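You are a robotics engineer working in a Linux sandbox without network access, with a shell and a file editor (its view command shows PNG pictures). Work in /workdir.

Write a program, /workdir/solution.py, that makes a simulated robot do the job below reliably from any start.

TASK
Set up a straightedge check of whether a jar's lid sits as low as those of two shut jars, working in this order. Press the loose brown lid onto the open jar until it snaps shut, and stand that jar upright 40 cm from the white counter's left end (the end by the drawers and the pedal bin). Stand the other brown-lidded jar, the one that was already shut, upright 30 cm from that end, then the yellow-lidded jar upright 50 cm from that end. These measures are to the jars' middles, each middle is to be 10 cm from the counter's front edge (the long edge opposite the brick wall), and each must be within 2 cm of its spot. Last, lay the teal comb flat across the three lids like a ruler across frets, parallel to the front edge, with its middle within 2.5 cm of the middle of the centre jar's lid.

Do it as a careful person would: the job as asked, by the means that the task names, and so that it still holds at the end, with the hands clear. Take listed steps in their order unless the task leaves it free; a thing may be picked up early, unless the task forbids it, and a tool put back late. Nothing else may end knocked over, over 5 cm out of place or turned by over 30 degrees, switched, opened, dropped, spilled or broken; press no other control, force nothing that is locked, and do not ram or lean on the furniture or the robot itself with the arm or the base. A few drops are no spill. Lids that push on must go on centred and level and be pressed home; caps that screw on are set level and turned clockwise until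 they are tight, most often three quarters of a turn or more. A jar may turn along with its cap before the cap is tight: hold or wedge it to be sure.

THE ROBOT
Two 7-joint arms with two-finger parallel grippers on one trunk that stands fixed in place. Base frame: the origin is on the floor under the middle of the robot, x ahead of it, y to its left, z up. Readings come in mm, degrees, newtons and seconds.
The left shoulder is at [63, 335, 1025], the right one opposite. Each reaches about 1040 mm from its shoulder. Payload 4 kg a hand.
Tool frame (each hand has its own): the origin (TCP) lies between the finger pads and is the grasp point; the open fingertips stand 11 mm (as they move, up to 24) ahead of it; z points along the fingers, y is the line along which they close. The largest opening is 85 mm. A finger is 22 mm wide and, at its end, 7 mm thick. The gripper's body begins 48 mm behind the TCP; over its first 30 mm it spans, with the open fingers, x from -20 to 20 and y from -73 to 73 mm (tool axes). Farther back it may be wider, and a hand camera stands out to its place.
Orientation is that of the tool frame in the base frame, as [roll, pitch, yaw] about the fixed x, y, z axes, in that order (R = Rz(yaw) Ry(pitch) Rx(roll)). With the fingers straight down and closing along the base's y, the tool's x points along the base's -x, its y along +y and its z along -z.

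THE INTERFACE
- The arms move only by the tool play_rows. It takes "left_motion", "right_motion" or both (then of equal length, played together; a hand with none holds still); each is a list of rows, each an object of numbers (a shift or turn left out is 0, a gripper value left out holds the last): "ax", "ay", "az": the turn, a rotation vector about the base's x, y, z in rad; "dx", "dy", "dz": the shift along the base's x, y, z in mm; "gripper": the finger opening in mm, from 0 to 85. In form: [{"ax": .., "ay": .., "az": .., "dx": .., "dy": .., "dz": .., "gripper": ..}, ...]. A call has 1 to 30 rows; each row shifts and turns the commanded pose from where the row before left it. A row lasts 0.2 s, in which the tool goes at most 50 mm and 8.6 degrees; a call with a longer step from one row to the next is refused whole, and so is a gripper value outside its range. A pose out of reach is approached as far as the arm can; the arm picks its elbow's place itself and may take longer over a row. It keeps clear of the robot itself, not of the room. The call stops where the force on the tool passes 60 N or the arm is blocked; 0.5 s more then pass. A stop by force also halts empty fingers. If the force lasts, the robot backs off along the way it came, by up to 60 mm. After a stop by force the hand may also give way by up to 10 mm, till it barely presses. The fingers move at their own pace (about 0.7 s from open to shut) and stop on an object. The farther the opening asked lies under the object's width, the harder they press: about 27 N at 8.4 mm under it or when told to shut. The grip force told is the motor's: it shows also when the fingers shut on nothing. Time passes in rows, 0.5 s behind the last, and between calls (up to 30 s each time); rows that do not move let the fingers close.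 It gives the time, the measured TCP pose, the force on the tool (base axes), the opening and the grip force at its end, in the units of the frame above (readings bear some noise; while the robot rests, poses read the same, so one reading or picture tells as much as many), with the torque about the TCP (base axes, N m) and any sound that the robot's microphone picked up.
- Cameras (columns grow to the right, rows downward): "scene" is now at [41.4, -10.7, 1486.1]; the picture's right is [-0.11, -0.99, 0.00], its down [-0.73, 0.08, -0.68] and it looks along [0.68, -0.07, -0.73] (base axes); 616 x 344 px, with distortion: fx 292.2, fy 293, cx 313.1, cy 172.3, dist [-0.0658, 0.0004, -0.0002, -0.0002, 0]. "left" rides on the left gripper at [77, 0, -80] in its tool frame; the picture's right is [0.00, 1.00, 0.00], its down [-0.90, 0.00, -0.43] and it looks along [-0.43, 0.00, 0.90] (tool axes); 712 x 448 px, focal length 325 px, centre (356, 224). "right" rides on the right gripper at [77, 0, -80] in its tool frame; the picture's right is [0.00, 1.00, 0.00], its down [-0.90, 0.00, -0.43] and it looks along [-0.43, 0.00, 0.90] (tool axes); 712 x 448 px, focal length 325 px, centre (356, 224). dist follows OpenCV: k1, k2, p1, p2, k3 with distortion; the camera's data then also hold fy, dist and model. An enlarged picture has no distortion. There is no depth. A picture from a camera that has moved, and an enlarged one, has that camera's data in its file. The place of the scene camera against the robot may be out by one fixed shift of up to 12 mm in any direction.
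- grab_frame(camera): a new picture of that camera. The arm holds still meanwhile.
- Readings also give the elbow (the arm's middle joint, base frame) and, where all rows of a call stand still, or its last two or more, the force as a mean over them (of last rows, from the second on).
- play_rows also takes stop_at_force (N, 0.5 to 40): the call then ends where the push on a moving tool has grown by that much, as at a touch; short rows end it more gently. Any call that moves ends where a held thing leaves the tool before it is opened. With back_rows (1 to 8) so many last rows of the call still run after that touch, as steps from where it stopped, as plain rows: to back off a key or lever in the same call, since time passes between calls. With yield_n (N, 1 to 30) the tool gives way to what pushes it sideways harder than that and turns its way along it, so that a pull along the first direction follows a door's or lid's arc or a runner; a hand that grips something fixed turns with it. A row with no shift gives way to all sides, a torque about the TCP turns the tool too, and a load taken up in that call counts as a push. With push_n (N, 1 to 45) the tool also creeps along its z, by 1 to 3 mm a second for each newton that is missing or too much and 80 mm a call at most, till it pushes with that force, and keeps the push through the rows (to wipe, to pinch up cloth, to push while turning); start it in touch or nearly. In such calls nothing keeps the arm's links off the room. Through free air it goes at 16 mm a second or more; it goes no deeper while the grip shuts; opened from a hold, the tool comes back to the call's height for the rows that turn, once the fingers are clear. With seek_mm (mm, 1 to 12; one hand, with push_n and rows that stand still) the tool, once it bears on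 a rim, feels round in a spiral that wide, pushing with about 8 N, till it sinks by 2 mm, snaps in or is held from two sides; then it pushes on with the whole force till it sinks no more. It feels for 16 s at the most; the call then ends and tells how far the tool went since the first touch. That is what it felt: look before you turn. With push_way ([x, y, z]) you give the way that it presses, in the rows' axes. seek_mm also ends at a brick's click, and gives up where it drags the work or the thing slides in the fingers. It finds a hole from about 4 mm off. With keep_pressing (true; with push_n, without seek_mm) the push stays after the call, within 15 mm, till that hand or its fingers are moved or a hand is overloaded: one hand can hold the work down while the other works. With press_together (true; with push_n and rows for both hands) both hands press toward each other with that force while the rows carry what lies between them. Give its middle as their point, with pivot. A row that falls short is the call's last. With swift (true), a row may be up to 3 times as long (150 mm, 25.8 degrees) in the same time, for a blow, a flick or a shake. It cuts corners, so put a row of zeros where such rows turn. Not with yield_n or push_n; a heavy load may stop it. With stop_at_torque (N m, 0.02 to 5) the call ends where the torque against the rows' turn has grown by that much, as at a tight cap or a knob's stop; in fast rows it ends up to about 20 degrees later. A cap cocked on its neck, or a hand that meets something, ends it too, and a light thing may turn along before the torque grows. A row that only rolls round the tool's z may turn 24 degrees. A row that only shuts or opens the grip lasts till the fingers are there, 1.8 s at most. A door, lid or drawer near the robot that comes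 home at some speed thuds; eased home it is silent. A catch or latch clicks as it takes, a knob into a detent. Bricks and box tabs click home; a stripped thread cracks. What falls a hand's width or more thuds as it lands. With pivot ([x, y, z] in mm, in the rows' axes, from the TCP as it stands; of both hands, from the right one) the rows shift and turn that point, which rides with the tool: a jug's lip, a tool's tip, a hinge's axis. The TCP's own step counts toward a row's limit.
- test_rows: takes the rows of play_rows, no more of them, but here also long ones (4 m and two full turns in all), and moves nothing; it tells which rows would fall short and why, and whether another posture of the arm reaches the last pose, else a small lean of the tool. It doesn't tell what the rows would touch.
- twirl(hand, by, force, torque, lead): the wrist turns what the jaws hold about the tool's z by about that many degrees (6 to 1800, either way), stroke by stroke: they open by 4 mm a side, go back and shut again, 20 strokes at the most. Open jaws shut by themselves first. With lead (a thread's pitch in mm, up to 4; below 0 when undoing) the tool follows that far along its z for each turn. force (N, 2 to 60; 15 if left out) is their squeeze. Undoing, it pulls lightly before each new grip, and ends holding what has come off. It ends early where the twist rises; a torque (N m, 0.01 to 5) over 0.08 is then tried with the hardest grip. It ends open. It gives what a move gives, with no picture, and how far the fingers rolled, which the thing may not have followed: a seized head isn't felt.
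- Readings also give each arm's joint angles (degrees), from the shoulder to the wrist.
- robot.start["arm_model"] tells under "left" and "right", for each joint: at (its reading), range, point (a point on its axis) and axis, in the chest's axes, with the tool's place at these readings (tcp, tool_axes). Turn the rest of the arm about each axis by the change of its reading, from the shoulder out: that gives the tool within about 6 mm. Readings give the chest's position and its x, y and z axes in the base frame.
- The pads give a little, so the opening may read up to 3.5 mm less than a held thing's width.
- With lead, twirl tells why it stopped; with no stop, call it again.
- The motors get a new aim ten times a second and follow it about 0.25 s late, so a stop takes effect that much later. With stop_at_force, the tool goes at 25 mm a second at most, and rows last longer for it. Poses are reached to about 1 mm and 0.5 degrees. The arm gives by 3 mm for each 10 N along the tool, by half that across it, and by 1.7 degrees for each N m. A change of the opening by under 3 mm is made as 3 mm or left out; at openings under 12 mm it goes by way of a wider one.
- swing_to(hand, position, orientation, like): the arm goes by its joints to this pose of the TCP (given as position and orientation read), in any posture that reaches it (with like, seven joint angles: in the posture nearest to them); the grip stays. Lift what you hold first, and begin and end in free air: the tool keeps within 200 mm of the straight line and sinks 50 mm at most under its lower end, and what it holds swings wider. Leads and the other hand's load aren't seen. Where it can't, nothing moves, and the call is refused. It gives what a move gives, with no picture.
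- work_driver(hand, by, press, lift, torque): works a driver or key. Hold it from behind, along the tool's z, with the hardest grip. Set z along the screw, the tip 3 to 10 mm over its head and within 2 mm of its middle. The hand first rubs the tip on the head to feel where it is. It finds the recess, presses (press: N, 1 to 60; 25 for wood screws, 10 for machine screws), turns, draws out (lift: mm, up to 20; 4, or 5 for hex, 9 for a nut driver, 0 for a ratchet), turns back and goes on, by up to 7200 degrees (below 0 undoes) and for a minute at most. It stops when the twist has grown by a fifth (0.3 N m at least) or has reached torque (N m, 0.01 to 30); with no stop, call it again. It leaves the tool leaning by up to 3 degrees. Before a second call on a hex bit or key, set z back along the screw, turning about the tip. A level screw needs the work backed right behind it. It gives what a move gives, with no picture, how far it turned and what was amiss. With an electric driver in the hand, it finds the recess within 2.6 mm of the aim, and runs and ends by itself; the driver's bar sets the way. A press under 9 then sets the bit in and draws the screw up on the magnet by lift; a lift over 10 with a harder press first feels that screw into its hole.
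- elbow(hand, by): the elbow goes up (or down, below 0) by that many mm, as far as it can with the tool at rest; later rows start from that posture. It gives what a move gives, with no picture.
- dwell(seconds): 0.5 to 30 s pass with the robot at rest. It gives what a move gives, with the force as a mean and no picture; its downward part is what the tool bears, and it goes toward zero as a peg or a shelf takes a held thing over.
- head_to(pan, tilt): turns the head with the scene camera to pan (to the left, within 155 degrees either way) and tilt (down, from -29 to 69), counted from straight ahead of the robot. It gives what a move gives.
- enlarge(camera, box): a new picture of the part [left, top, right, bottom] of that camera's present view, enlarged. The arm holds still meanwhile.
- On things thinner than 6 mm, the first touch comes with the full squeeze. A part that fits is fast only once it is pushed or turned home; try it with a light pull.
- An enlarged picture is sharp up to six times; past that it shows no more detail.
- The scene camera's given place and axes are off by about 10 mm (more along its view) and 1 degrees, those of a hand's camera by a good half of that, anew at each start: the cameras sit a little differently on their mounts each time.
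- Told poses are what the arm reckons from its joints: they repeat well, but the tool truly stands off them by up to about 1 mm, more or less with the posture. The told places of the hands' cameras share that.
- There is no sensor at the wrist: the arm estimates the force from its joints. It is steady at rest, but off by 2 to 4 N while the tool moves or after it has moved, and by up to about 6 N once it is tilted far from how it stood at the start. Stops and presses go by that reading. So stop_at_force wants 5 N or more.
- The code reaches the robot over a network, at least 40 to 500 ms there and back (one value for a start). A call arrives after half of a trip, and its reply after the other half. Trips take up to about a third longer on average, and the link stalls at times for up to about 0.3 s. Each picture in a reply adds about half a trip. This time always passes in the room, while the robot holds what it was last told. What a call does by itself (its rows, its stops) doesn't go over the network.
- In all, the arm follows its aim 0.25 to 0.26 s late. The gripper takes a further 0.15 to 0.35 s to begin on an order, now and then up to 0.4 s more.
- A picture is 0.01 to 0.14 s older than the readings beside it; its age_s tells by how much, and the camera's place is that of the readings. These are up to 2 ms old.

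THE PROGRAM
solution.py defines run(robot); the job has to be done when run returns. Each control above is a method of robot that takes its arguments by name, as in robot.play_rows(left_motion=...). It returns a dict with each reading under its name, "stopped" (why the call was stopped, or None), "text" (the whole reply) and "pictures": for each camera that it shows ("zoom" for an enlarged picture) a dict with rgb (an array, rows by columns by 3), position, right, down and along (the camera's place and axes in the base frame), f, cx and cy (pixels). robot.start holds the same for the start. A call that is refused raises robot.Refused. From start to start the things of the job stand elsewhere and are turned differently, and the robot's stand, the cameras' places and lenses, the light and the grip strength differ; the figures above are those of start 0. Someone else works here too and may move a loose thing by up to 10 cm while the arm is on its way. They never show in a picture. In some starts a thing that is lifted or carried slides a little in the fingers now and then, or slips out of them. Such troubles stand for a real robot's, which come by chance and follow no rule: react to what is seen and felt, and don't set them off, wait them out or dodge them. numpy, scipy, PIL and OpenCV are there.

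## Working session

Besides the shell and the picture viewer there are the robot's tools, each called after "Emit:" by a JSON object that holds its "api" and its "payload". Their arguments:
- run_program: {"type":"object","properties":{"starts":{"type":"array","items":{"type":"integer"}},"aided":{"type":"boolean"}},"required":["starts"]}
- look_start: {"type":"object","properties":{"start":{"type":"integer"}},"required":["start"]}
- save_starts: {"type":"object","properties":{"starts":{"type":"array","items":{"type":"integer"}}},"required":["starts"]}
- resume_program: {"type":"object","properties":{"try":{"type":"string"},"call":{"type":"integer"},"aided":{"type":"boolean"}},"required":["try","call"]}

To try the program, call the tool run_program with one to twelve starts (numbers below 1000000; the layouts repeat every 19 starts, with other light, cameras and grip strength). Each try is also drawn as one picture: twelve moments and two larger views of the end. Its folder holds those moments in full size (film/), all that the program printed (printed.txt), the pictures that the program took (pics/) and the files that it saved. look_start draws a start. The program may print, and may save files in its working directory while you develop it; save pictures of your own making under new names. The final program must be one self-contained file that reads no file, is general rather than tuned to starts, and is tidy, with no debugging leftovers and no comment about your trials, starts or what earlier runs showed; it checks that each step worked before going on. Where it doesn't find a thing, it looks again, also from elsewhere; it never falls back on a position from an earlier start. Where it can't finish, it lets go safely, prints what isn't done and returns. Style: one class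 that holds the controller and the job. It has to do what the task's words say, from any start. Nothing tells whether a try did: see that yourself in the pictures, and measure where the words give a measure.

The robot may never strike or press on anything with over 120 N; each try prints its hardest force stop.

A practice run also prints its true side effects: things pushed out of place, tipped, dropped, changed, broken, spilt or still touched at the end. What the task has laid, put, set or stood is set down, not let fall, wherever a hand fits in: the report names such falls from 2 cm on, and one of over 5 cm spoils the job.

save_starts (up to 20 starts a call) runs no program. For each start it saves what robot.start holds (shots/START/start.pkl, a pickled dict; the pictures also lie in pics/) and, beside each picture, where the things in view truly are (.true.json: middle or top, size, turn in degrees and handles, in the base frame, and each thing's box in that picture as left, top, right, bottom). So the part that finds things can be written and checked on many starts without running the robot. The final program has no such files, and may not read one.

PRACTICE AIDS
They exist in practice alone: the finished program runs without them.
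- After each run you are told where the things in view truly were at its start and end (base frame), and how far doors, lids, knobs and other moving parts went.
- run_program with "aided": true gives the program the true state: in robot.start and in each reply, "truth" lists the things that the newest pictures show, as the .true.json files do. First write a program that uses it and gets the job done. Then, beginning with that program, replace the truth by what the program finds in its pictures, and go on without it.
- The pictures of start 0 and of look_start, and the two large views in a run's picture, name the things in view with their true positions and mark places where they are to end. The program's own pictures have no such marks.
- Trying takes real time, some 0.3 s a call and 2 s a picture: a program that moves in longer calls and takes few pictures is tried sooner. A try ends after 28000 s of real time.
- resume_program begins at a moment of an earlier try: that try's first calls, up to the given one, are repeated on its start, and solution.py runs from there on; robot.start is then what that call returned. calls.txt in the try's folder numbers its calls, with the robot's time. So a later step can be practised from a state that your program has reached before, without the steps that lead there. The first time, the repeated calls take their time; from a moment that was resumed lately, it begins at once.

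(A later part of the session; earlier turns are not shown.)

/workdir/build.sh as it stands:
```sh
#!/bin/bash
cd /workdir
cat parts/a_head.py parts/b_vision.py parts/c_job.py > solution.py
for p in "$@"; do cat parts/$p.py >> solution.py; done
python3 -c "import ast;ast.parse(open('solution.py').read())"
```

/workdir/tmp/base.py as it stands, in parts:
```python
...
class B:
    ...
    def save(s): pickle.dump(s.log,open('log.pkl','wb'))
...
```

Emit:
{"api": "run_program", "payload": {"starts": [113,114,115,116,117,118,119,120,121,122,123,124], "aided": false}}

```text
start 113: the program ran to its end; ended at 222 s after 153 calls; force stops 0; side effects: none; picture: runs/020_start113/film.png
truly, at the start (base frame, mm): body butter jar middle [368.0, 85.0, 925.0], turned -45.0 degrees; counter front strip top [523.0, -57.0, 900.0], turned -45.0 degrees; body butter jar middle [594.0, -226.0, 925.0], turned -45.0 degrees; clay mask jar middle [679.0, -127.0, 925.0], turned -45.0 degrees; comb middle [563.0, 17.0, 902.0], turned -45.0 degrees; lid middle [297.0, 156.0, 905.0], turned -45.0 degrees; kitchen scale tare button middle [455.0, 243.0, 919.0], slid to -0.0 (shut 0.0, open 2.0); kitchen scale middle [477.0, 343.0, 909.0], turned -45.0 degrees; hand mirror middle [601.0, 241.0, 906.0], turned 48.0 degrees; lid middle [594.0, -226.0, 948.0], turned -45.0 degrees; lid middle [679.0, -127.0, 948.0], turned -45.0 degrees; spray bottle trigger middle [603.0, 541.0, 1125.0], turned to -0.0 degrees (shut 0.0, open 20.0); spray bottle middle [633.0, 520.0, 1035.0], turned -35.0 degrees; sponge middle [746.0, 407.0, 916.0]
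truly, at the end (base frame, mm): body butter jar middle [494.0, -73.0, 925.0], turned -45.0 degrees; body butter jar middle [422.0, -2.0, 925.0], turned -45.0 degrees; clay mask jar middle [564.0, -143.0, 925.0], turned -45.0 degrees; comb middle [492.0, -71.0, 955.0], turned -45.0 degrees; lid middle [494.0, -73.0, 948.0], turned -45.0 degrees; kitchen scale middle [477.0, 343.0, 909.0], turned -45.0 degrees; spray bottle trigger middle [603.0, 541.0, 1125.0], turned to -0.0 degrees (shut 0.0, open 20.0); kitchen scale tare button middle [455.0, 243.0, 919.0], slid to -0.0 (shut 0.0, open 2.0); spray bottle middle [633.0, 520.0, 1035.0], turned -35.0 degrees
truly, parts that move: kitchen scale tare button slides from 0 (shut) to 2 (open) mm: -0 at the start, -0 to -0 on the way, -0 at the end; spray bottle trigger turns from 0 (shut) to 20 (open) degrees: -0 at the start, -0 to -0 on the way, -0 at the end; outlet switch turns from -12 (shut) to 12 (open) degrees: -12 at the start, -12 to -12 on the way, -12 at the end
Shutting the open jar.
Standing the centre jar.
Standing the brown jar.
Standing the yellow jar.
Laying the comb.
Done: the lid is shut, the three jars stand in their row and the comb lies across them.

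start 114: the program ran to its end; ended at 211 s after 140 calls; force stops 0; side effects: none; picture: runs/020_start114/film.png
truly, at the start (base frame, mm): body butter jar middle [446.0, 96.0, 925.0], turned 80.0 degrees; counter front strip top [594.0, -56.0, 900.0], turned -45.0 degrees; body butter jar middle [665.0, -226.0, 925.0], turned -45.0 degrees; clay mask jar middle [750.0, -127.0, 925.0], turned -45.0 degrees; comb middle [636.0, 29.0, 902.0], turned -45.0 degrees; lid middle [368.0, 156.0, 905.0], turned -45.0 degrees; kitchen scale tare button middle [526.0, 243.0, 919.0], slid to -0.0 (shut 0.0, open 2.0); kitchen scale middle [548.0, 343.0, 909.0], turned -45.0 degrees; lid middle [665.0, -226.0, 948.0], turned -45.0 degrees; hand mirror middle [672.0, 241.0, 906.0], turned 48.0 degrees; lid middle [750.0, -127.0, 948.0], turned -45.0 degrees; spray bottle trigger middle [673.0, 541.0, 1125.0], turned to -0.0 degrees (shut 0.0, open 20.0)
truly, at the end (base frame, mm): body butter jar middle [565.0, -71.0, 925.0], turned 80.0 degrees; body butter jar middle [493.0, 2.0, 925.0], turned -45.0 degrees; clay mask jar middle [635.0, -142.0, 925.0], turned -45.0 degrees; comb middle [565.0, -71.0, 955.0], turned -45.0 degrees; lid middle [565.0, -71.0, 948.0], turned -45.0 degrees; kitchen scale middle [548.0, 343.0, 909.0], turned -45.0 degrees; spray bottle trigger middle [673.0, 541.0, 1125.0], turned to -0.0 degrees (shut 0.0, open 20.0)
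truly, parts that move: kitchen scale tare button slides from 0 (shut) to 2 (open) mm: -0 at the start, -0 to -0 on the way, -0 at the end; spray bottle trigger turns from 0 (shut) to 20 (open) degrees: -0 at the start, -0 to -0 on the way, -0 at the end; outlet switch turns from -12 (shut) to 12 (open) degrees: -12 at the start, -12 to -12 on the way, -12 at the end; second drawer slides from 0 (shut) to 485 (open) mm: 0 at the start, 0 to 0 on the way, 0 at the end
Shutting the open jar.
Standing the centre jar.
Standing the brown jar.
Standing the yellow jar.
Laying the comb.
Done: the lid is shut, the three jars stand in their row and the comb lies across them.

start 115: the program ran to its end; ended at 216 s after 140 calls; force stops 0; side effects: none; picture: runs/020_start115/film.png
truly, at the start (base frame, mm): body butter jar middle [438.0, 85.0, 925.0], turned -45.0 degrees; counter front strip top [594.0, -56.0, 900.0], turned -45.0 degrees; body butter jar middle [665.0, -226.0, 925.0], turned -45.0 degrees; clay mask jar middle [750.0, -127.0, 925.0], turned -45.0 degrees; comb middle [642.0, 12.0, 902.0], turned -45.0 degrees; lid middle [368.0, 156.0, 905.0], turned -45.0 degrees; kitchen scale tare button middle [526.0, 243.0, 919.0], slid to -0.0 (shut 0.0, open 2.0); kitchen scale middle [548.0, 343.0, 909.0], turned -45.0 degrees; hand mirror middle [672.0, 241.0, 906.0], turned 48.0 degrees; lid middle [665.0, -226.0, 948.0], turned -45.0 degrees; lid middle [750.0, -127.0, 948.0], turned -45.0 degrees
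truly, at the end (base frame, mm): body butter jar middle [565.0, -72.0, 925.0], turned -43.0 degrees; body butter jar middle [492.0, 0.0, 925.0], turned -45.0 degrees; clay mask jar middle [635.0, -140.0, 925.0], turned -45.0 degrees; comb middle [566.0, -73.0, 955.0], turned -45.0 degrees; lid middle [565.0, -72.0, 948.0], turned -43.0 degrees; kitchen scale middle [548.0, 343.0, 909.0], turned -45.0 degrees; kitchen scale tare button middle [526.0, 243.0, 919.0], slid to -0.0 (shut 0.0, open 2.0); spray bottle trigger middle [673.0, 541.0, 1125.0], turned to -0.0 degrees (shut 0.0, open 20.0)
truly, parts that move: kitchen scale tare button slides from 0 (shut) to 2 (open) mm: -0 at the start, -0 to -0 on the way, -0 at the end; spray bottle trigger turns from 0 (shut) to 20 (open) degrees: -0 at the start, -0 to -0 on the way, -0 at the end; outlet switch turns from -12 (shut) to 12 (open) degrees: -12 at the start, -12 to -12 on the way, -12 at the end; second drawer slides from 0 (shut) to 485 (open) mm: 0 at the start, 0 to 0 on the way, 0 at the end
Shutting the open jar.
Standing the centre jar.
Standing the brown jar.
Standing the yellow jar.
Laying the comb.
Done: the lid is shut, the three jars stand in their row and the comb lies across them.

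start 116: the program ran to its end; ended at 273 s after 152 calls; force stops 0; side effects: none; picture: runs/020_start116/film.png
truly, at the start (base frame, mm): body butter jar middle [438.0, 85.0, 925.0], turned -45.0 degrees; counter front strip top [594.0, -56.0, 900.0], turned -45.0 degrees; body butter jar middle [665.0, -226.0, 925.0], turned -45.0 degrees; clay mask jar middle [750.0, -127.0, 925.0], turned -45.0 degrees; comb middle [659.0, 26.0, 902.0], turned -45.0 degrees; lid middle [368.0, 156.0, 905.0], turned -45.0 degrees; lid middle [665.0, -226.0, 948.0], turned -45.0 degrees; kitchen scale tare button middle [526.0, 243.0, 919.0], slid to -0.0 (shut 0.0, open 2.0); lid middle [750.0, -127.0, 948.0], turned -45.0 degrees; kitchen scale middle [548.0, 343.0, 909.0], turned -45.0 degrees
truly, at the end (base frame, mm): body butter jar middle [567.0, -72.0, 925.0], turned -43.0 degrees; body butter jar middle [493.0, 1.0, 925.0], turned -45.0 degrees; clay mask jar middle [636.0, -143.0, 925.0], turned -45.0 degrees; comb middle [567.0, -71.0, 955.0], turned -45.0 degrees; lid middle [567.0, -72.0, 948.0], turned -42.0 degrees; kitchen scale middle [548.0, 343.0, 909.0], turned -45.0 degrees; kitchen scale tare button middle [526.0, 243.0, 919.0], slid to -0.0 (shut 0.0, open 2.0); spray bottle trigger middle [673.0, 541.0, 1125.0], turned to -0.0 degrees (shut 0.0, open 20.0)
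truly, parts that move: kitchen scale tare button slides from 0 (shut) to 2 (open) mm: -0 at the start, -0 to -0 on the way, -0 at the end; spray bottle trigger turns from 0 (shut) to 20 (open) degrees: -0 at the start, -0 to -0 on the way, -0 at the end; outlet switch turns from -12 (shut) to 12 (open) degrees: -12 at the start, -12 to -12 on the way, -12 at the end; second drawer slides from 0 (shut) to 485 (open) mm: 0 at the start, 0 to 0 on the way, 0 at the end
Shutting the open jar.
The hold was lost.
Standing the centre jar.
Standing the brown jar.
Standing the yellow jar.
Laying the comb.
Done: the lid is shut, the three jars stand in their row and the comb lies across them.

start 117: the program ran to its end; ended at 198 s after 141 calls; force stops 0; side effects: none; picture: runs/020_start117/film.png
truly, at the start (base frame, mm): body butter jar middle [476.0, 66.0, 925.0], turned 123.0 degrees; counter front strip top [629.0, -92.0, 900.0], turned -45.0 degrees; body butter jar middle [700.0, -261.0, 925.0], turned -45.0 degrees; clay mask jar middle [785.0, -162.0, 925.0], turned -45.0 degrees; comb middle [672.0, -7.0, 902.0], turned -45.0 degrees; lid middle [403.0, 120.0, 905.0], turned -45.0 degrees; kitchen scale tare button middle [561.0, 208.0, 919.0], slid to -0.0 (shut 0.0, open 2.0); kitchen scale middle [583.0, 308.0, 909.0], turned -45.0 degrees; lid middle [700.0, -261.0, 948.0], turned -45.0 degrees
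truly, at the end (base frame, mm): body butter jar middle [601.0, -108.0, 925.0], turned 123.0 degrees; body butter jar middle [528.0, -39.0, 925.0], turned -45.0 degrees; clay mask jar middle [671.0, -179.0, 925.0], turned -45.0 degrees; comb middle [603.0, -107.0, 955.0], turned -44.0 degrees; lid middle [601.0, -108.0, 948.0], turned -45.0 degrees; kitchen scale middle [583.0, 308.0, 909.0], turned -45.0 degrees; spray bottle trigger middle [709.0, 506.0, 1125.0], turned to -0.0 degrees (shut 0.0, open 20.0)
truly, parts that move: kitchen scale tare button slides from 0 (shut) to 2 (open) mm: -0 at the start, -0 to -0 on the way, -0 at the end; spray bottle trigger turns from 0 (shut) to 20 (open) degrees: -0 at the start, -0 to -0 on the way, -0 at the end; outlet switch turns from -12 (shut) to 12 (open) degrees: -12 at the start, -12 to -12 on the way, -12 at the end; second drawer slides from 0 (shut) to 485 (open) mm: 0 at the start, 0 to 0 on the way, 0 at the end
Shutting the open jar.
Standing the centre jar.
Standing the brown jar.
Standing the yellow jar.
Laying the comb.
Done: the lid is shut, the three jars stand in their row and the comb lies across them.

start 118: the program ran to its end; ended at 214 s after 140 calls; force stops 0; side effects: none; picture: runs/020_start118/film.png
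truly, at the start (base frame, mm): body butter jar middle [474.0, 120.0, 925.0], turned -45.0 degrees; counter front strip top [629.0, -21.0, 900.0], turned -45.0 degrees; body butter jar middle [700.0, -191.0, 925.0], turned -45.0 degrees; clay mask jar middle [785.0, -92.0, 925.0], turned -45.0 degrees; comb middle [665.0, 75.0, 902.0], turned -45.0 degrees; lid middle [403.0, 191.0, 905.0], turned -45.0 degrees; lid middle [700.0, -191.0, 948.0], turned -45.0 degrees; kitchen scale tare button middle [561.0, 279.0, 919.0], slid to -0.0 (shut 0.0, open 2.0); kitchen scale middle [583.0, 379.0, 909.0], turned -45.0 degrees; lid middle [785.0, -92.0, 948.0], turned -45.0 degrees
truly, at the end (base frame, mm): body butter jar middle [602.0, -38.0, 925.0], turned -45.0 degrees; body butter jar middle [532.0, 35.0, 925.0], turned -46.0 degrees; clay mask jar middle [672.0, -107.0, 925.0], turned -45.0 degrees; comb middle [602.0, -37.0, 955.0], turned -45.0 degrees; lid middle [602.0, -38.0, 948.0], turned -45.0 degrees; kitchen scale middle [583.0, 379.0, 909.0], turned -45.0 degrees; kitchen scale tare button middle [561.0, 279.0, 919.0], slid to -0.0 (shut 0.0, open 2.0); spray bottle trigger middle [709.0, 576.0, 1125.0], turned to -0.0 degrees (shut 0.0, open 20.0)
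truly, parts that move: kitchen scale tare button slides from 0 (shut) to 2 (open) mm: -0 at the start, -0 to -0 on the way, -0 at the end; spray bottle trigger turns from 0 (shut) to 20 (open) degrees: -0 at the start, -0 to -0 on the way, -0 at the end; outlet switch turns from -12 (shut) to 12 (open) degrees: -12 at the start, -12 to -12 on the way, -12 at the end; second drawer slides from 0 (shut) to 485 (open) mm: 0 at the start, 0 to 0 on the way, 0 at the end
Shutting the open jar.
Standing the centre jar.
Standing the brown jar.
Standing the yellow jar.
Laying the comb.
Done: the lid is shut, the three jars stand in their row and the comb lies across them.

start 119: the program ran to its end; ended at 252 s after 154 calls; force stops 0; side effects: none; picture: runs/020_start119/film.png
truly, at the start (base frame, mm): body butter jar middle [403.0, 120.0, 925.0], turned -45.0 degrees; counter front strip top [559.0, -21.0, 900.0], turned -45.0 degrees; body butter jar middle [629.0, -191.0, 925.0], turned -45.0 degrees; clay mask jar middle [714.0, -92.0, 925.0], turned -45.0 degrees; comb middle [616.0, 52.0, 902.0], turned -45.0 degrees; lid middle [332.0, 191.0, 905.0], turned -45.0 degrees; kitchen scale tare button middle [491.0, 279.0, 919.0], slid to -0.0 (shut 0.0, open 2.0); kitchen scale middle [513.0, 378.0, 909.0], turned -45.0 degrees; hand mirror middle [637.0, 276.0, 906.0], turned 48.0 degrees; lid middle [629.0, -191.0, 948.0], turned -45.0 degrees; lid middle [714.0, -92.0, 948.0], turned -45.0 degrees
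truly, at the end (base frame, mm): body butter jar middle [526.0, -38.0, 925.0], turned -45.0 degrees; body butter jar middle [455.0, 34.0, 925.0], turned -45.0 degrees; clay mask jar middle [598.0, -108.0, 925.0], turned -45.0 degrees; comb middle [526.0, -38.0, 955.0], turned -45.0 degrees; lid middle [526.0, -38.0, 948.0], turned -45.0 degrees; kitchen scale middle [513.0, 378.0, 909.0], turned -45.0 degrees; kitchen scale tare button middle [491.0, 279.0, 919.0], slid to -0.0 (shut 0.0, open 2.0); spray bottle trigger middle [638.0, 576.0, 1125.0], turned to -0.0 degrees (shut 0.0, open 20.0); spray bottle middle [668.0, 555.0, 1035.0], turned -35.0 degrees
truly, parts that move: kitchen scale tare button slides from 0 (shut) to 2 (open) mm: -0 at the start, -0 to -0 on the way, -0 at the end; spray bottle trigger turns from 0 (shut) to 20 (open) degrees: -0 at the start, -0 to -0 on the way, -0 at the end; outlet switch turns from -12 (shut) to 12 (open) degrees: -12 at the start, -12 to -12 on the way, -12 at the end; second drawer slides from 0 (shut) to 485 (open) mm: 0 at the start, 0 to 0 on the way, 0 at the end
Shutting the open jar.
Standing the centre jar.
Standing the brown jar.
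Standing the yellow jar.
Laying the comb.
Done: the lid is shut, the three jars stand in their row and the comb lies across them.

start 120: the program ran to its end; ended at 230 s after 140 calls; force stops 0; side effects: none; picture: runs/020_start120/film.png
truly, at the start (base frame, mm): body butter jar middle [443.0, 103.0, 925.0], turned 132.0 degrees; counter front strip top [594.0, -57.0, 900.0], turned -45.0 degrees; body butter jar middle [665.0, -226.0, 925.0], turned -45.0 degrees; clay mask jar middle [750.0, -127.0, 925.0], turned -45.0 degrees; comb middle [640.0, 46.0, 902.0], turned -45.0 degrees; lid middle [368.0, 156.0, 905.0], turned -45.0 degrees; kitchen scale tare button middle [526.0, 243.0, 919.0], slid to -0.0 (shut 0.0, open 2.0); kitchen scale middle [548.0, 343.0, 909.0], turned -45.0 degrees; lid middle [665.0, -226.0, 948.0], turned -45.0 degrees; hand mirror middle [672.0, 241.0, 906.0], turned 48.0 degrees; lid middle [750.0, -127.0, 948.0], turned -45.0 degrees
truly, at the end (base frame, mm): body butter jar middle [564.0, -72.0, 925.0], turned 134.0 degrees; body butter jar middle [495.0, 1.0, 925.0], turned -45.0 degrees; clay mask jar middle [636.0, -142.0, 925.0], turned -45.0 degrees; comb middle [564.0, -73.0, 955.0], turned -45.0 degrees; lid middle [564.0, -72.0, 948.0], turned -44.0 degrees; kitchen scale middle [548.0, 343.0, 909.0], turned -45.0 degrees; kitchen scale tare button middle [526.0, 243.0, 919.0], slid to -0.0 (shut 0.0, open 2.0); spray bottle trigger middle [674.0, 541.0, 1125.0], turned to -0.0 degrees (shut 0.0, open 20.0)
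truly, parts that move: kitchen scale tare button slides from 0 (shut) to 2 (open) mm: -0 at the start, -0 to -0 on the way, -0 at the end; spray bottle trigger turns from 0 (shut) to 20 (open) degrees: -0 at the start, -0 to -0 on the way, -0 at the end; outlet switch turns from -12 (shut) to 12 (open) degrees: -12 at the start, -12 to -12 on the way, -12 at the end; second drawer slides from 0 (shut) to 485 (open) mm: 0 at the start, 0 to 0 on the way, 0 at the end
Shutting the open jar.
Standing the centre jar.
Standing the brown jar.
Standing the yellow jar.
Laying the comb.
Done: the lid is shut, the three jars stand in their row and the comb lies across them.

start 121: the program ran to its end; ended at 222 s after 140 calls; force stops 0; side effects: none; picture: runs/020_start121/film.png
truly, at the start (base frame, mm): body butter jar middle [457.0, 76.0, 925.0], turned 75.0 degrees; counter front strip top [594.0, -57.0, 900.0], turned -45.0 degrees; body butter jar middle [665.0, -226.0, 925.0], turned -45.0 degrees; clay mask jar middle [750.0, -127.0, 925.0], turned -45.0 degrees; comb middle [636.0, 28.0, 902.0], turned -45.0 degrees; lid middle [368.0, 156.0, 905.0], turned -45.0 degrees; kitchen scale tare button middle [526.0, 243.0, 919.0], slid to -0.0 (shut 0.0, open 2.0); kitchen scale middle [548.0, 343.0, 909.0], turned -45.0 degrees; lid middle [665.0, -226.0, 948.0], turned -45.0 degrees
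truly, at the end (base frame, mm): body butter jar middle [564.0, -72.0, 925.0], turned 75.0 degrees; body butter jar middle [495.0, 0.0, 925.0], turned -45.0 degrees; clay mask jar middle [636.0, -142.0, 925.0], turned -45.0 degrees; comb middle [564.0, -74.0, 955.0], turned -45.0 degrees; lid middle [564.0, -72.0, 948.0], turned -44.0 degrees; kitchen scale middle [548.0, 343.0, 909.0], turned -45.0 degrees; kitchen scale tare button middle [526.0, 243.0, 919.0], slid to -0.0 (shut 0.0, open 2.0); spray bottle trigger middle [674.0, 541.0, 1125.0], turned to -0.0 degrees (shut 0.0, open 20.0)
truly, parts that move: kitchen scale tare button slides from 0 (shut) to 2 (open) mm: -0 at the start, -0 to -0 on the way, -0 at the end; spray bottle trigger turns from 0 (shut) to 20 (open) degrees: -0 at the start, -0 to -0 on the way, -0 at the end; outlet switch turns from -12 (shut) to 12 (open) degrees: -12 at the start, -12 to -12 on the way, -12 at the end; second drawer slides from 0 (shut) to 485 (open) mm: 0 at the start, 0 to 0 on the way, 0 at the end
Shutting the open jar.
Standing the centre jar.
Standing the brown jar.
Standing the yellow jar.
Laying the comb.
Done: the lid is shut, the three jars stand in their row and the comb lies across them.

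start 122: the program ran to its end; ended at 275 s after 141 calls; force stops 0; side effects: none; picture: runs/020_start122/film.png
truly, at the start (base frame, mm): body butter jar middle [474.0, 49.0, 925.0], turned -45.0 degrees; counter front strip top [629.0, -92.0, 900.0], turned -45.0 degrees; body butter jar middle [700.0, -262.0, 925.0], turned -45.0 degrees; clay mask jar middle [785.0, -163.0, 925.0], turned -45.0 degrees; comb middle [666.0, 11.0, 902.0], turned -45.0 degrees; lid middle [403.0, 120.0, 905.0], turned -45.0 degrees; kitchen scale tare button middle [561.0, 208.0, 919.0], slid to -0.0 (shut 0.0, open 2.0); lid middle [700.0, -262.0, 948.0], turned -45.0 degrees; kitchen scale middle [583.0, 308.0, 909.0], turned -45.0 degrees
truly, at the end (base frame, mm): body butter jar middle [600.0, -107.0, 925.0], turned -45.0 degrees; body butter jar middle [530.0, -37.0, 925.0], turned -45.0 degrees; clay mask jar middle [671.0, -178.0, 925.0], turned -45.0 degrees; comb middle [602.0, -108.0, 955.0], turned -45.0 degrees; lid middle [600.0, -107.0, 948.0], turned -44.0 degrees; kitchen scale middle [583.0, 308.0, 909.0], turned -45.0 degrees; spray bottle trigger middle [709.0, 505.0, 1125.0], turned to -0.0 degrees (shut 0.0, open 20.0); kitchen scale tare button middle [561.0, 208.0, 919.0], slid to -0.0 (shut 0.0, open 2.0)
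truly, parts that move: kitchen scale tare button slides from 0 (shut) to 2 (open) mm: -0 at the start, -0 to -0 on the way, -0 at the end; spray bottle trigger turns from 0 (shut) to 20 (open) degrees: -0 at the start, -0 to -0 on the way, -0 at the end; outlet switch turns from -12 (shut) to 12 (open) degrees: -12 at the start, -12 to -12 on the way, -12 at the end; top drawer slides from 0 (shut) to 485 (open) mm: -0 at the start, -0 to -0 on the way, -0 at the end; second drawer slides from 0 (shut) to 485 (open) mm: 0 at the start, 0 to 0 on the way, 0 at the end
Shutting the open jar.
Standing the centre jar.
Standing the brown jar.
Standing the yellow jar.
Laying the comb.
Done: the lid is shut, the three jars stand in their row and the comb lies across them.

start 123: the program ran to its end; ended at 206 s after 140 calls; force stops 0; side effects: none; picture: runs/020_start123/film.png
truly, at the start (base frame, mm): body butter jar middle [474.0, 50.0, 925.0], turned -45.0 degrees; counter front strip top [629.0, -92.0, 900.0], turned -45.0 degrees; body butter jar middle [700.0, -261.0, 925.0], turned -45.0 degrees; clay mask jar middle [785.0, -162.0, 925.0], turned -45.0 degrees; comb middle [663.0, 13.0, 902.0], turned -45.0 degrees; lid middle [403.0, 120.0, 905.0], turned -45.0 degrees; kitchen scale tare button middle [561.0, 208.0, 919.0], slid to -0.0 (shut 0.0, open 2.0); kitchen scale middle [583.0, 308.0, 909.0], turned -45.0 degrees; hand mirror middle [707.0, 206.0, 906.0], turned 48.0 degrees; top drawer middle [675.0, 117.0, 750.0], slid to -0.0 (shut 0.0, open 485.0)
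truly, at the end (base frame, mm): body butter jar middle [602.0, -108.0, 925.0], turned -45.0 degrees; body butter jar middle [530.0, -37.0, 925.0], turned -45.0 degrees; clay mask jar middle [670.0, -178.0, 925.0], turned -45.0 degrees; comb middle [602.0, -108.0, 955.0], turned -45.0 degrees; lid middle [602.0, -108.0, 948.0], turned -45.0 degrees; kitchen scale middle [583.0, 308.0, 909.0], turned -45.0 degrees; spray bottle trigger middle [709.0, 506.0, 1125.0], turned to -0.0 degrees (shut 0.0, open 20.0); kitchen scale tare button middle [561.0, 208.0, 919.0], slid to -0.0 (shut 0.0, open 2.0)
truly, parts that move: kitchen scale tare button slides from 0 (shut) to 2 (open) mm: -0 at the start, -0 to -0 on the way, -0 at the end; top drawer slides from 0 (shut) to 485 (open) mm: -0 at the start, -0 to -0 on the way, -0 at the end; spray bottle trigger turns from 0 (shut) to 20 (open) degrees: -0 at the start, -0 to -0 on the way, -0 at the end; outlet switch turns from -12 (shut) to 12 (open) degrees: -12 at the start, -12 to -12 on the way, -12 at the end; second drawer slides from 0 (shut) to 485 (open) mm: 0 at the start, 0 to 0 on the way, 0 at the end
Shutting the open jar.
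Standing the centre jar.
Standing the brown jar.
Standing the yellow jar.
Laying the comb.
Done: the lid is shut, the three jars stand in their row and the comb lies across them.

start 124: the program ran to its end; ended at 235 s after 141 calls; force stops 0; side effects: none; picture: runs/020_start124/film.png
truly, at the start (base frame, mm): body butter jar middle [465.0, 46.0, 925.0], turned -40.0 degrees; counter front strip top [629.0, -92.0, 900.0], turned -45.0 degrees; body butter jar middle [700.0, -262.0, 925.0], turned -45.0 degrees; clay mask jar middle [785.0, -163.0, 925.0], turned -45.0 degrees; comb middle [672.0, -7.0, 902.0], turned -45.0 degrees; lid middle [403.0, 120.0, 905.0], turned -45.0 degrees; kitchen scale tare button middle [561.0, 208.0, 919.0], slid to -0.0 (shut 0.0, open 2.0); kitchen scale middle [583.0, 308.0, 909.0], turned -45.0 degrees; hand mirror middle [707.0, 205.0, 906.0], turned 48.0 degrees
truly, at the end (base frame, mm): body butter jar middle [603.0, -106.0, 925.0], turned -41.0 degrees; body butter jar middle [531.0, -36.0, 925.0], turned -45.0 degrees; clay mask jar middle [674.0, -178.0, 925.0], turned -45.0 degrees; comb middle [603.0, -107.0, 955.0], turned -45.0 degrees; lid middle [603.0, -106.0, 948.0], turned -46.0 degrees; kitchen scale middle [583.0, 308.0, 909.0], turned -45.0 degrees; spray bottle trigger middle [709.0, 505.0, 1125.0], turned to -0.0 degrees (shut 0.0, open 20.0); kitchen scale tare button middle [561.0, 208.0, 919.0], slid to -0.0 (shut 0.0, open 2.0)
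truly, parts that move: kitchen scale tare button slides from 0 (shut) to 2 (open) mm: -0 at the start, -0 to -0 on the way, -0 at the end; spray bottle trigger turns from 0 (shut) to 20 (open) degrees: -0 at the start, -0 to -0 on the way, -0 at the end; outlet switch turns from -12 (shut) to 12 (open) degrees: -12 at the start, -12 to -12 on the way, -12 at the end; top drawer slides from 0 (shut) to 485 (open) mm: -0 at the start, -0 to -0 on the way, -0 at the end; second drawer slides from 0 (shut) to 485 (open) mm: 0 at the start, 0 to 0 on the way, 0 at the end
Shutting the open jar.
Standing the centre jar.
Standing the brown jar.
Standing the yellow jar.
Laying the comb.
Done: the lid is shut, the three jars stand in their row and the comb lies across them.
```

```bash
cd /workdir; ls runs/020_start116/pics | grep png | tr '\n' ' ' | cut -c150-500; echo; sed -n '36,78p' runs/020_start116/calls.txt | tr '\n' ';'; python3 - <<'EOF'
from PIL import Image,ImageDraw
import glob,os
fs=[f for f in sorted(glob.glob('runs/020_start116/pics/*.png')) if 50<int(os.path.basename(f)[:3])<100][:9]
W=Image.new('RGB',(3*427,3*269))
for i,f in enumerate(fs):
    im=Image.open(f).convert('RGB').resize((427,269)); ImageDraw.Draw(im).text((4,4),os.path.basename(f),fill='red')
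    W.paste(im,((i%3)*427,(i//3)*269))
W.save('tmp/redo.png')
EOF
```

```text
ng 030_left.png 033_left.png 035_left.png 038_left.png 040_left.png 043_left.png 048_left.png 055_left.png 058_left.png 063_left.png 066_left.png 070_left.png 072_left.png 088_left.png 091_left.png 094_left.png 098_left.png 101_left.png 109_left.png 113_right.png 116_right.png 120_right.png 123_right.png 125_right.png 128_right.png 136_right.png 138

36 85.3 s play_rows;37 85.8 s grab_frame;38 87.8 s play_rows;39 89.1 s play_rows;40 90.6 s play_rows;41 92.2 s play_rows;42 93.6 s play_rows;43 94.0 s grab_frame;44 97.4 s play_rows;45 97.8 s grab_frame;46 99.7 s play_rows;47 104.7 s play_rows;48 105.9 s play_rows;49 106.3 s grab_frame;50 108.2 s play_rows;51 109.5 s play_rows;52 110.0 s grab_frame;53 111.8 s play_rows;54 113.2 s play_rows;55 113.6 s grab_frame;56 116.0 s play_rows;57 116.5 s grab_frame;58 118.1 s play_rows;59 119.9 s play_rows;60 122.0 s play_rows;61 125.3 s play_rows;62 127.2 s play_rows;63 128.5 s play_rows;64 129.7 s play_rows;65 130.9 s play_rows;66 132.4 s play_rows;67 134.0 s play_rows;68 135.4 s play_rows;69 136.9 s play_rows;70 137.3 s grab_frame;71 140.2 s play_rows;72 140.6 s grab_frame;73 142.1 s play_rows;74 145.3 s play_rows;75 145.7 s grab_frame;76 147.5 s play_rows;77 148.9 s play_rows;78 149.3 s grab_frame;
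```

View /workdir/tmp/redo.png

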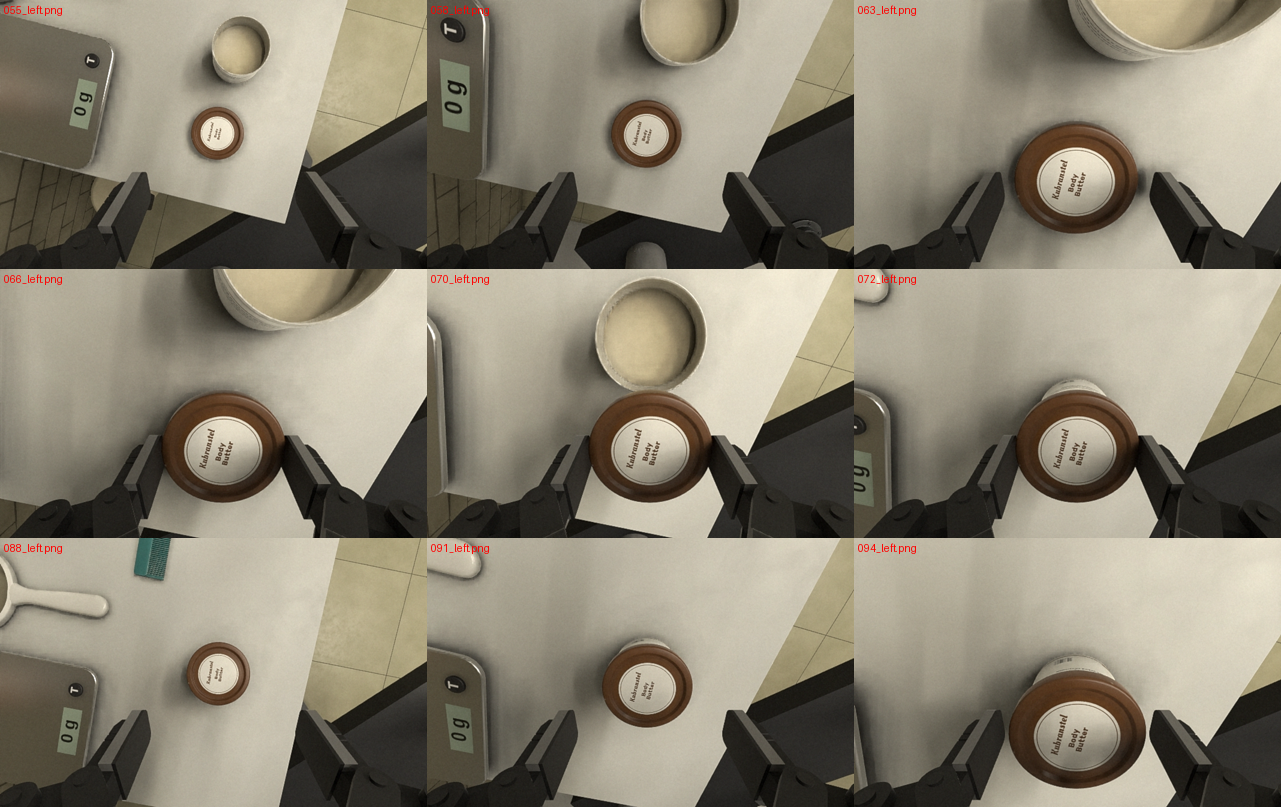

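```bash
cd /workdir; cp solution.py tmp/final_v2.py; sed -n '24,44p' runs/020_start116/calls.txt | tr '\n' ';'; ./build.sh z_dev
```

```text
24 56.3 s play_rows;25 56.7 s grab_frame;26 60.3 s play_rows;27 60.8 s grab_frame;28 64.1 s play_rows;29 64.5 s grab_frame;30 67.5 s play_rows;31 67.9 s grab_frame;32 76.8 s play_rows;33 77.3 s grab_frame;34 79.2 s play_rows;35 84.2 s play_rows;36 85.3 s play_rows;37 85.8 s grab_frame;38 87.8 s play_rows;39 89.1 s play_rows;40 90.6 s play_rows;41 92.2 s play_rows;42 93.6 s play_rows;43 94.0 s grab_frame;44 97.4 s play_rows;
```

Emit:
{"api": "run_program", "payload": {"starts": [116], "aided": true}}

```text
start 116: the program ran to its end; ended at 253 s after 140 calls; force stops 0; side effects: none; picture: runs/021_start116/film.png
truly, at the start (base frame, mm): body butter jar middle [438.0, 85.0, 925.0], turned -45.0 degrees; counter front strip top [594.0, -56.0, 900.0], turned -45.0 degrees; body butter jar middle [665.0, -226.0, 925.0], turned -45.0 degrees; clay mask jar middle [750.0, -127.0, 925.0], turned -45.0 degrees; comb middle [659.0, 26.0, 902.0], turned -45.0 degrees; lid middle [368.0, 156.0, 905.0], turned -45.0 degrees; lid middle [665.0, -226.0, 948.0], turned -45.0 degrees; kitchen scale tare button middle [526.0, 243.0, 919.0], slid to -0.0 (shut 0.0, open 2.0); lid middle [750.0, -127.0, 948.0], turned -45.0 degrees; kitchen scale middle [548.0, 343.0, 909.0], turned -45.0 degrees
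truly, at the end (base frame, mm): body butter jar middle [567.0, -71.0, 925.0], turned -44.0 degrees; body butter jar middle [494.0, 1.0, 925.0], turned -45.0 degrees; clay mask jar middle [637.0, -142.0, 925.0], turned -45.0 degrees; comb middle [568.0, -71.0, 955.0], turned -46.0 degrees; lid middle [567.0, -71.0, 948.0], turned -44.0 degrees; kitchen scale middle [548.0, 343.0, 909.0], turned -45.0 degrees; kitchen scale tare button middle [526.0, 243.0, 919.0], slid to -0.0 (shut 0.0, open 2.0); spray bottle trigger middle [673.0, 541.0, 1125.0], turned to -0.0 degrees (shut 0.0, open 20.0)
truly, parts that move: kitchen scale tare button slides from 0 (shut) to 2 (open) mm: -0 at the start, -0 to -0 on the way, -0 at the end; spray bottle trigger turns from 0 (shut) to 20 (open) degrees: -0 at the start, -0 to -0 on the way, -0 at the end; outlet switch turns from -12 (shut) to 12 (open) degrees: -12 at the start, -12 to -12 on the way, -12 at the end; second drawer slides from 0 (shut) to 485 (open) mm: 0 at the start, 0 to 0 on the way, 0 at the end
```

```bash
cd /workdir; ./build.sh; sed -n '/^CORNER/,/^Standing the centre/p' runs/021_start116/printed.txt | cut -c1-200 | head -36
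```

```text
CORNER [211.  140.3] -44.96 err [-1.2 -1.6]
THING brown jar [ 664.  -225.6  952.5] sl 0.0 err(-1.0 0.4 -0.5)
THING yellow jar [ 748.6 -126.7  952.5] sl 0.0 err(-1.4 0.3 -0.5)
THING comb [658.2  26.  903.5] sl 0.0 err(-0.8 -0.0 -0.5 yaw 0.2)
THING centre jar [438.2  85.3 948.5] sl 0.0 err(0.2 0.3 -0.5)
THING lid [367.3 155.7 909. ] sl 0.0 err(-0.7 -0.3 0.0)
Shutting the open jar.
  plan lid ('left', 8, -30, -30, 0, [[367.0, 156.0, 975.0], [438.0, 85.0, 975.0]])
   t=73.8 l [363.6, 156.5, 1004.9, -29.9, 8.1, -0.1] Fz=-0.1 w=85.1 g=0.1    
   PIC 13 left ['next_step', 'shut_jar', 'take']
  seen: lid err(-0.7 -0.1 0.0) | centre err(1.2 0.3 -0.5)
   t=76.1 l [363.9, 156.6, 1004.9, -30.1, 8.1, 0.0] Fz=0.0 w=85.1 g=0.1    
   t=81.2 l [364.2, 156.7, 912.6, -30.1, 8.0, 0.0] Fz=2.1 w=85.1 g=0.0 {'stop_at_force': 6} stopped in row 20 (left hand): the force on the tool changed by as much as was asked; the   
   t=82.2 l [364.3, 157.2, 917.7, -30.2, 8.1, 0.0] Fz=0.5 w=85.1 g=0.1    
   PIC 14 left ['shut_jar', 'take', 'lower_around']
  resight True  [367.2 155.7 909. ] sl 0.0 err(-0.8 -0.3 0.0)
   t=84.7 l [364.3, 157.1, 917.7, -30.1, 8.1, 0.0] Fz=0.2 w=71.0 g=21.0    
   t=86.1 l [363.7, 156.8, 934.9, -30.2, 8.0, 0.0] Fz=-0.2 w=71.0 g=21.1    
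   PIC 15 left ['take', 'check_held', 'check_held']
  held:  [366.5 154.9 926.5] sl 0.1 err(-0.5 -0.1 -0.5) change [-0.  -0.3  0.2]
   t=88.3 l [364.0, 156.5, 979.0, -30.1, 8.1, 0.0] Fz=0.2 w=71.0 g=20.8    
   t=89.7 l [382.8, 117.9, 978.2, -30.1, 8.0, 0.0] Fz=-0.5 w=71.0 g=20.4    
   PIC 16 left ['sight_jar', 'check_held', 'check_held']
  held:  [385.3 116.2 969.3] sl 0.1 err(-0.7 0.2 -0.7) change [-0.3  0.2 -0.4]
  jar True  [438.3  85.4 948.5] sl 0.0 err(0.3 0.4 -0.5)
   t=92.5 l [435.9, 87.5, 978.2, -30.1, 8.0, 0.0] Fz=0.2 w=71.0 g=21.2    
   PIC 17 left ['press_lid_on', 'check_held', 'check_held']
  held:  [438.2  85.7 969.9] sl 0.1 err(-0.8 -0.3 -0.1) change [-0.2 -0.1  0.5]
   t=94.5 l [425.7, 93.5, 977.6, -29.9, 20.9, -0.6] Fz=-0.7 w=71.0 g=21.5    
   t=96.3 l [426.1, 94.0, 967.7, -30.0, 20.8, -0.6] Fz=0.1 w=71.0 g=20.6 {'stop_at_force': 12}   
   t=98.3 l [434.9, 87.7, 968.1, -30.0, 20.8, -0.6] Fz=-0.1 w=71.0 g=21.3 {'stop_at_force': 12}   
   t=101.7 l [441.4, 83.6, 962.7, -30.0, 8.2, -0.2] Fz=-0.6 w=71.0 g=20.7 {'stop_at_force': 12}   
   t=103.5 l [441.4, 82.9, 962.7, -30.1, 8.1, 0.2] Fz=1.3 w=71.0 g=20.6 {'stop_at_force': 7} stopped in row 4 (left hand): the force on the tool changed by as much as was asked; the c  
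   t=104.8 l [441.7, 83.0, 962.3, -30.1, 8.4, 0.1] Fz=12.6 w=71.0 g=20.9    
   t=106.0 l [441.4, 83.0, 961.0, -30.1, 8.6, 0.1] Fz=16.3 w=71.0 g=20.9   snap 
   t=107.2 l [441.2, 83.0, 961.1, -30.0, 8.3, 0.1] Fz=2.6 w=71.0 g=20.5    
```

```bash
cd /workdir; cmp solution.py tmp/final_v2.py && md5sum solution.py; grep -nE "open\(|pickle|truth|Dev|Hook|start[0-9]" solution.py
```

```text
de4df53b3ba8fd407b19d53263cc7a3e  solution.py
645:        """Hooks the held lid over one side of the rim, which centres the two, rolls it level and presses it home.
```

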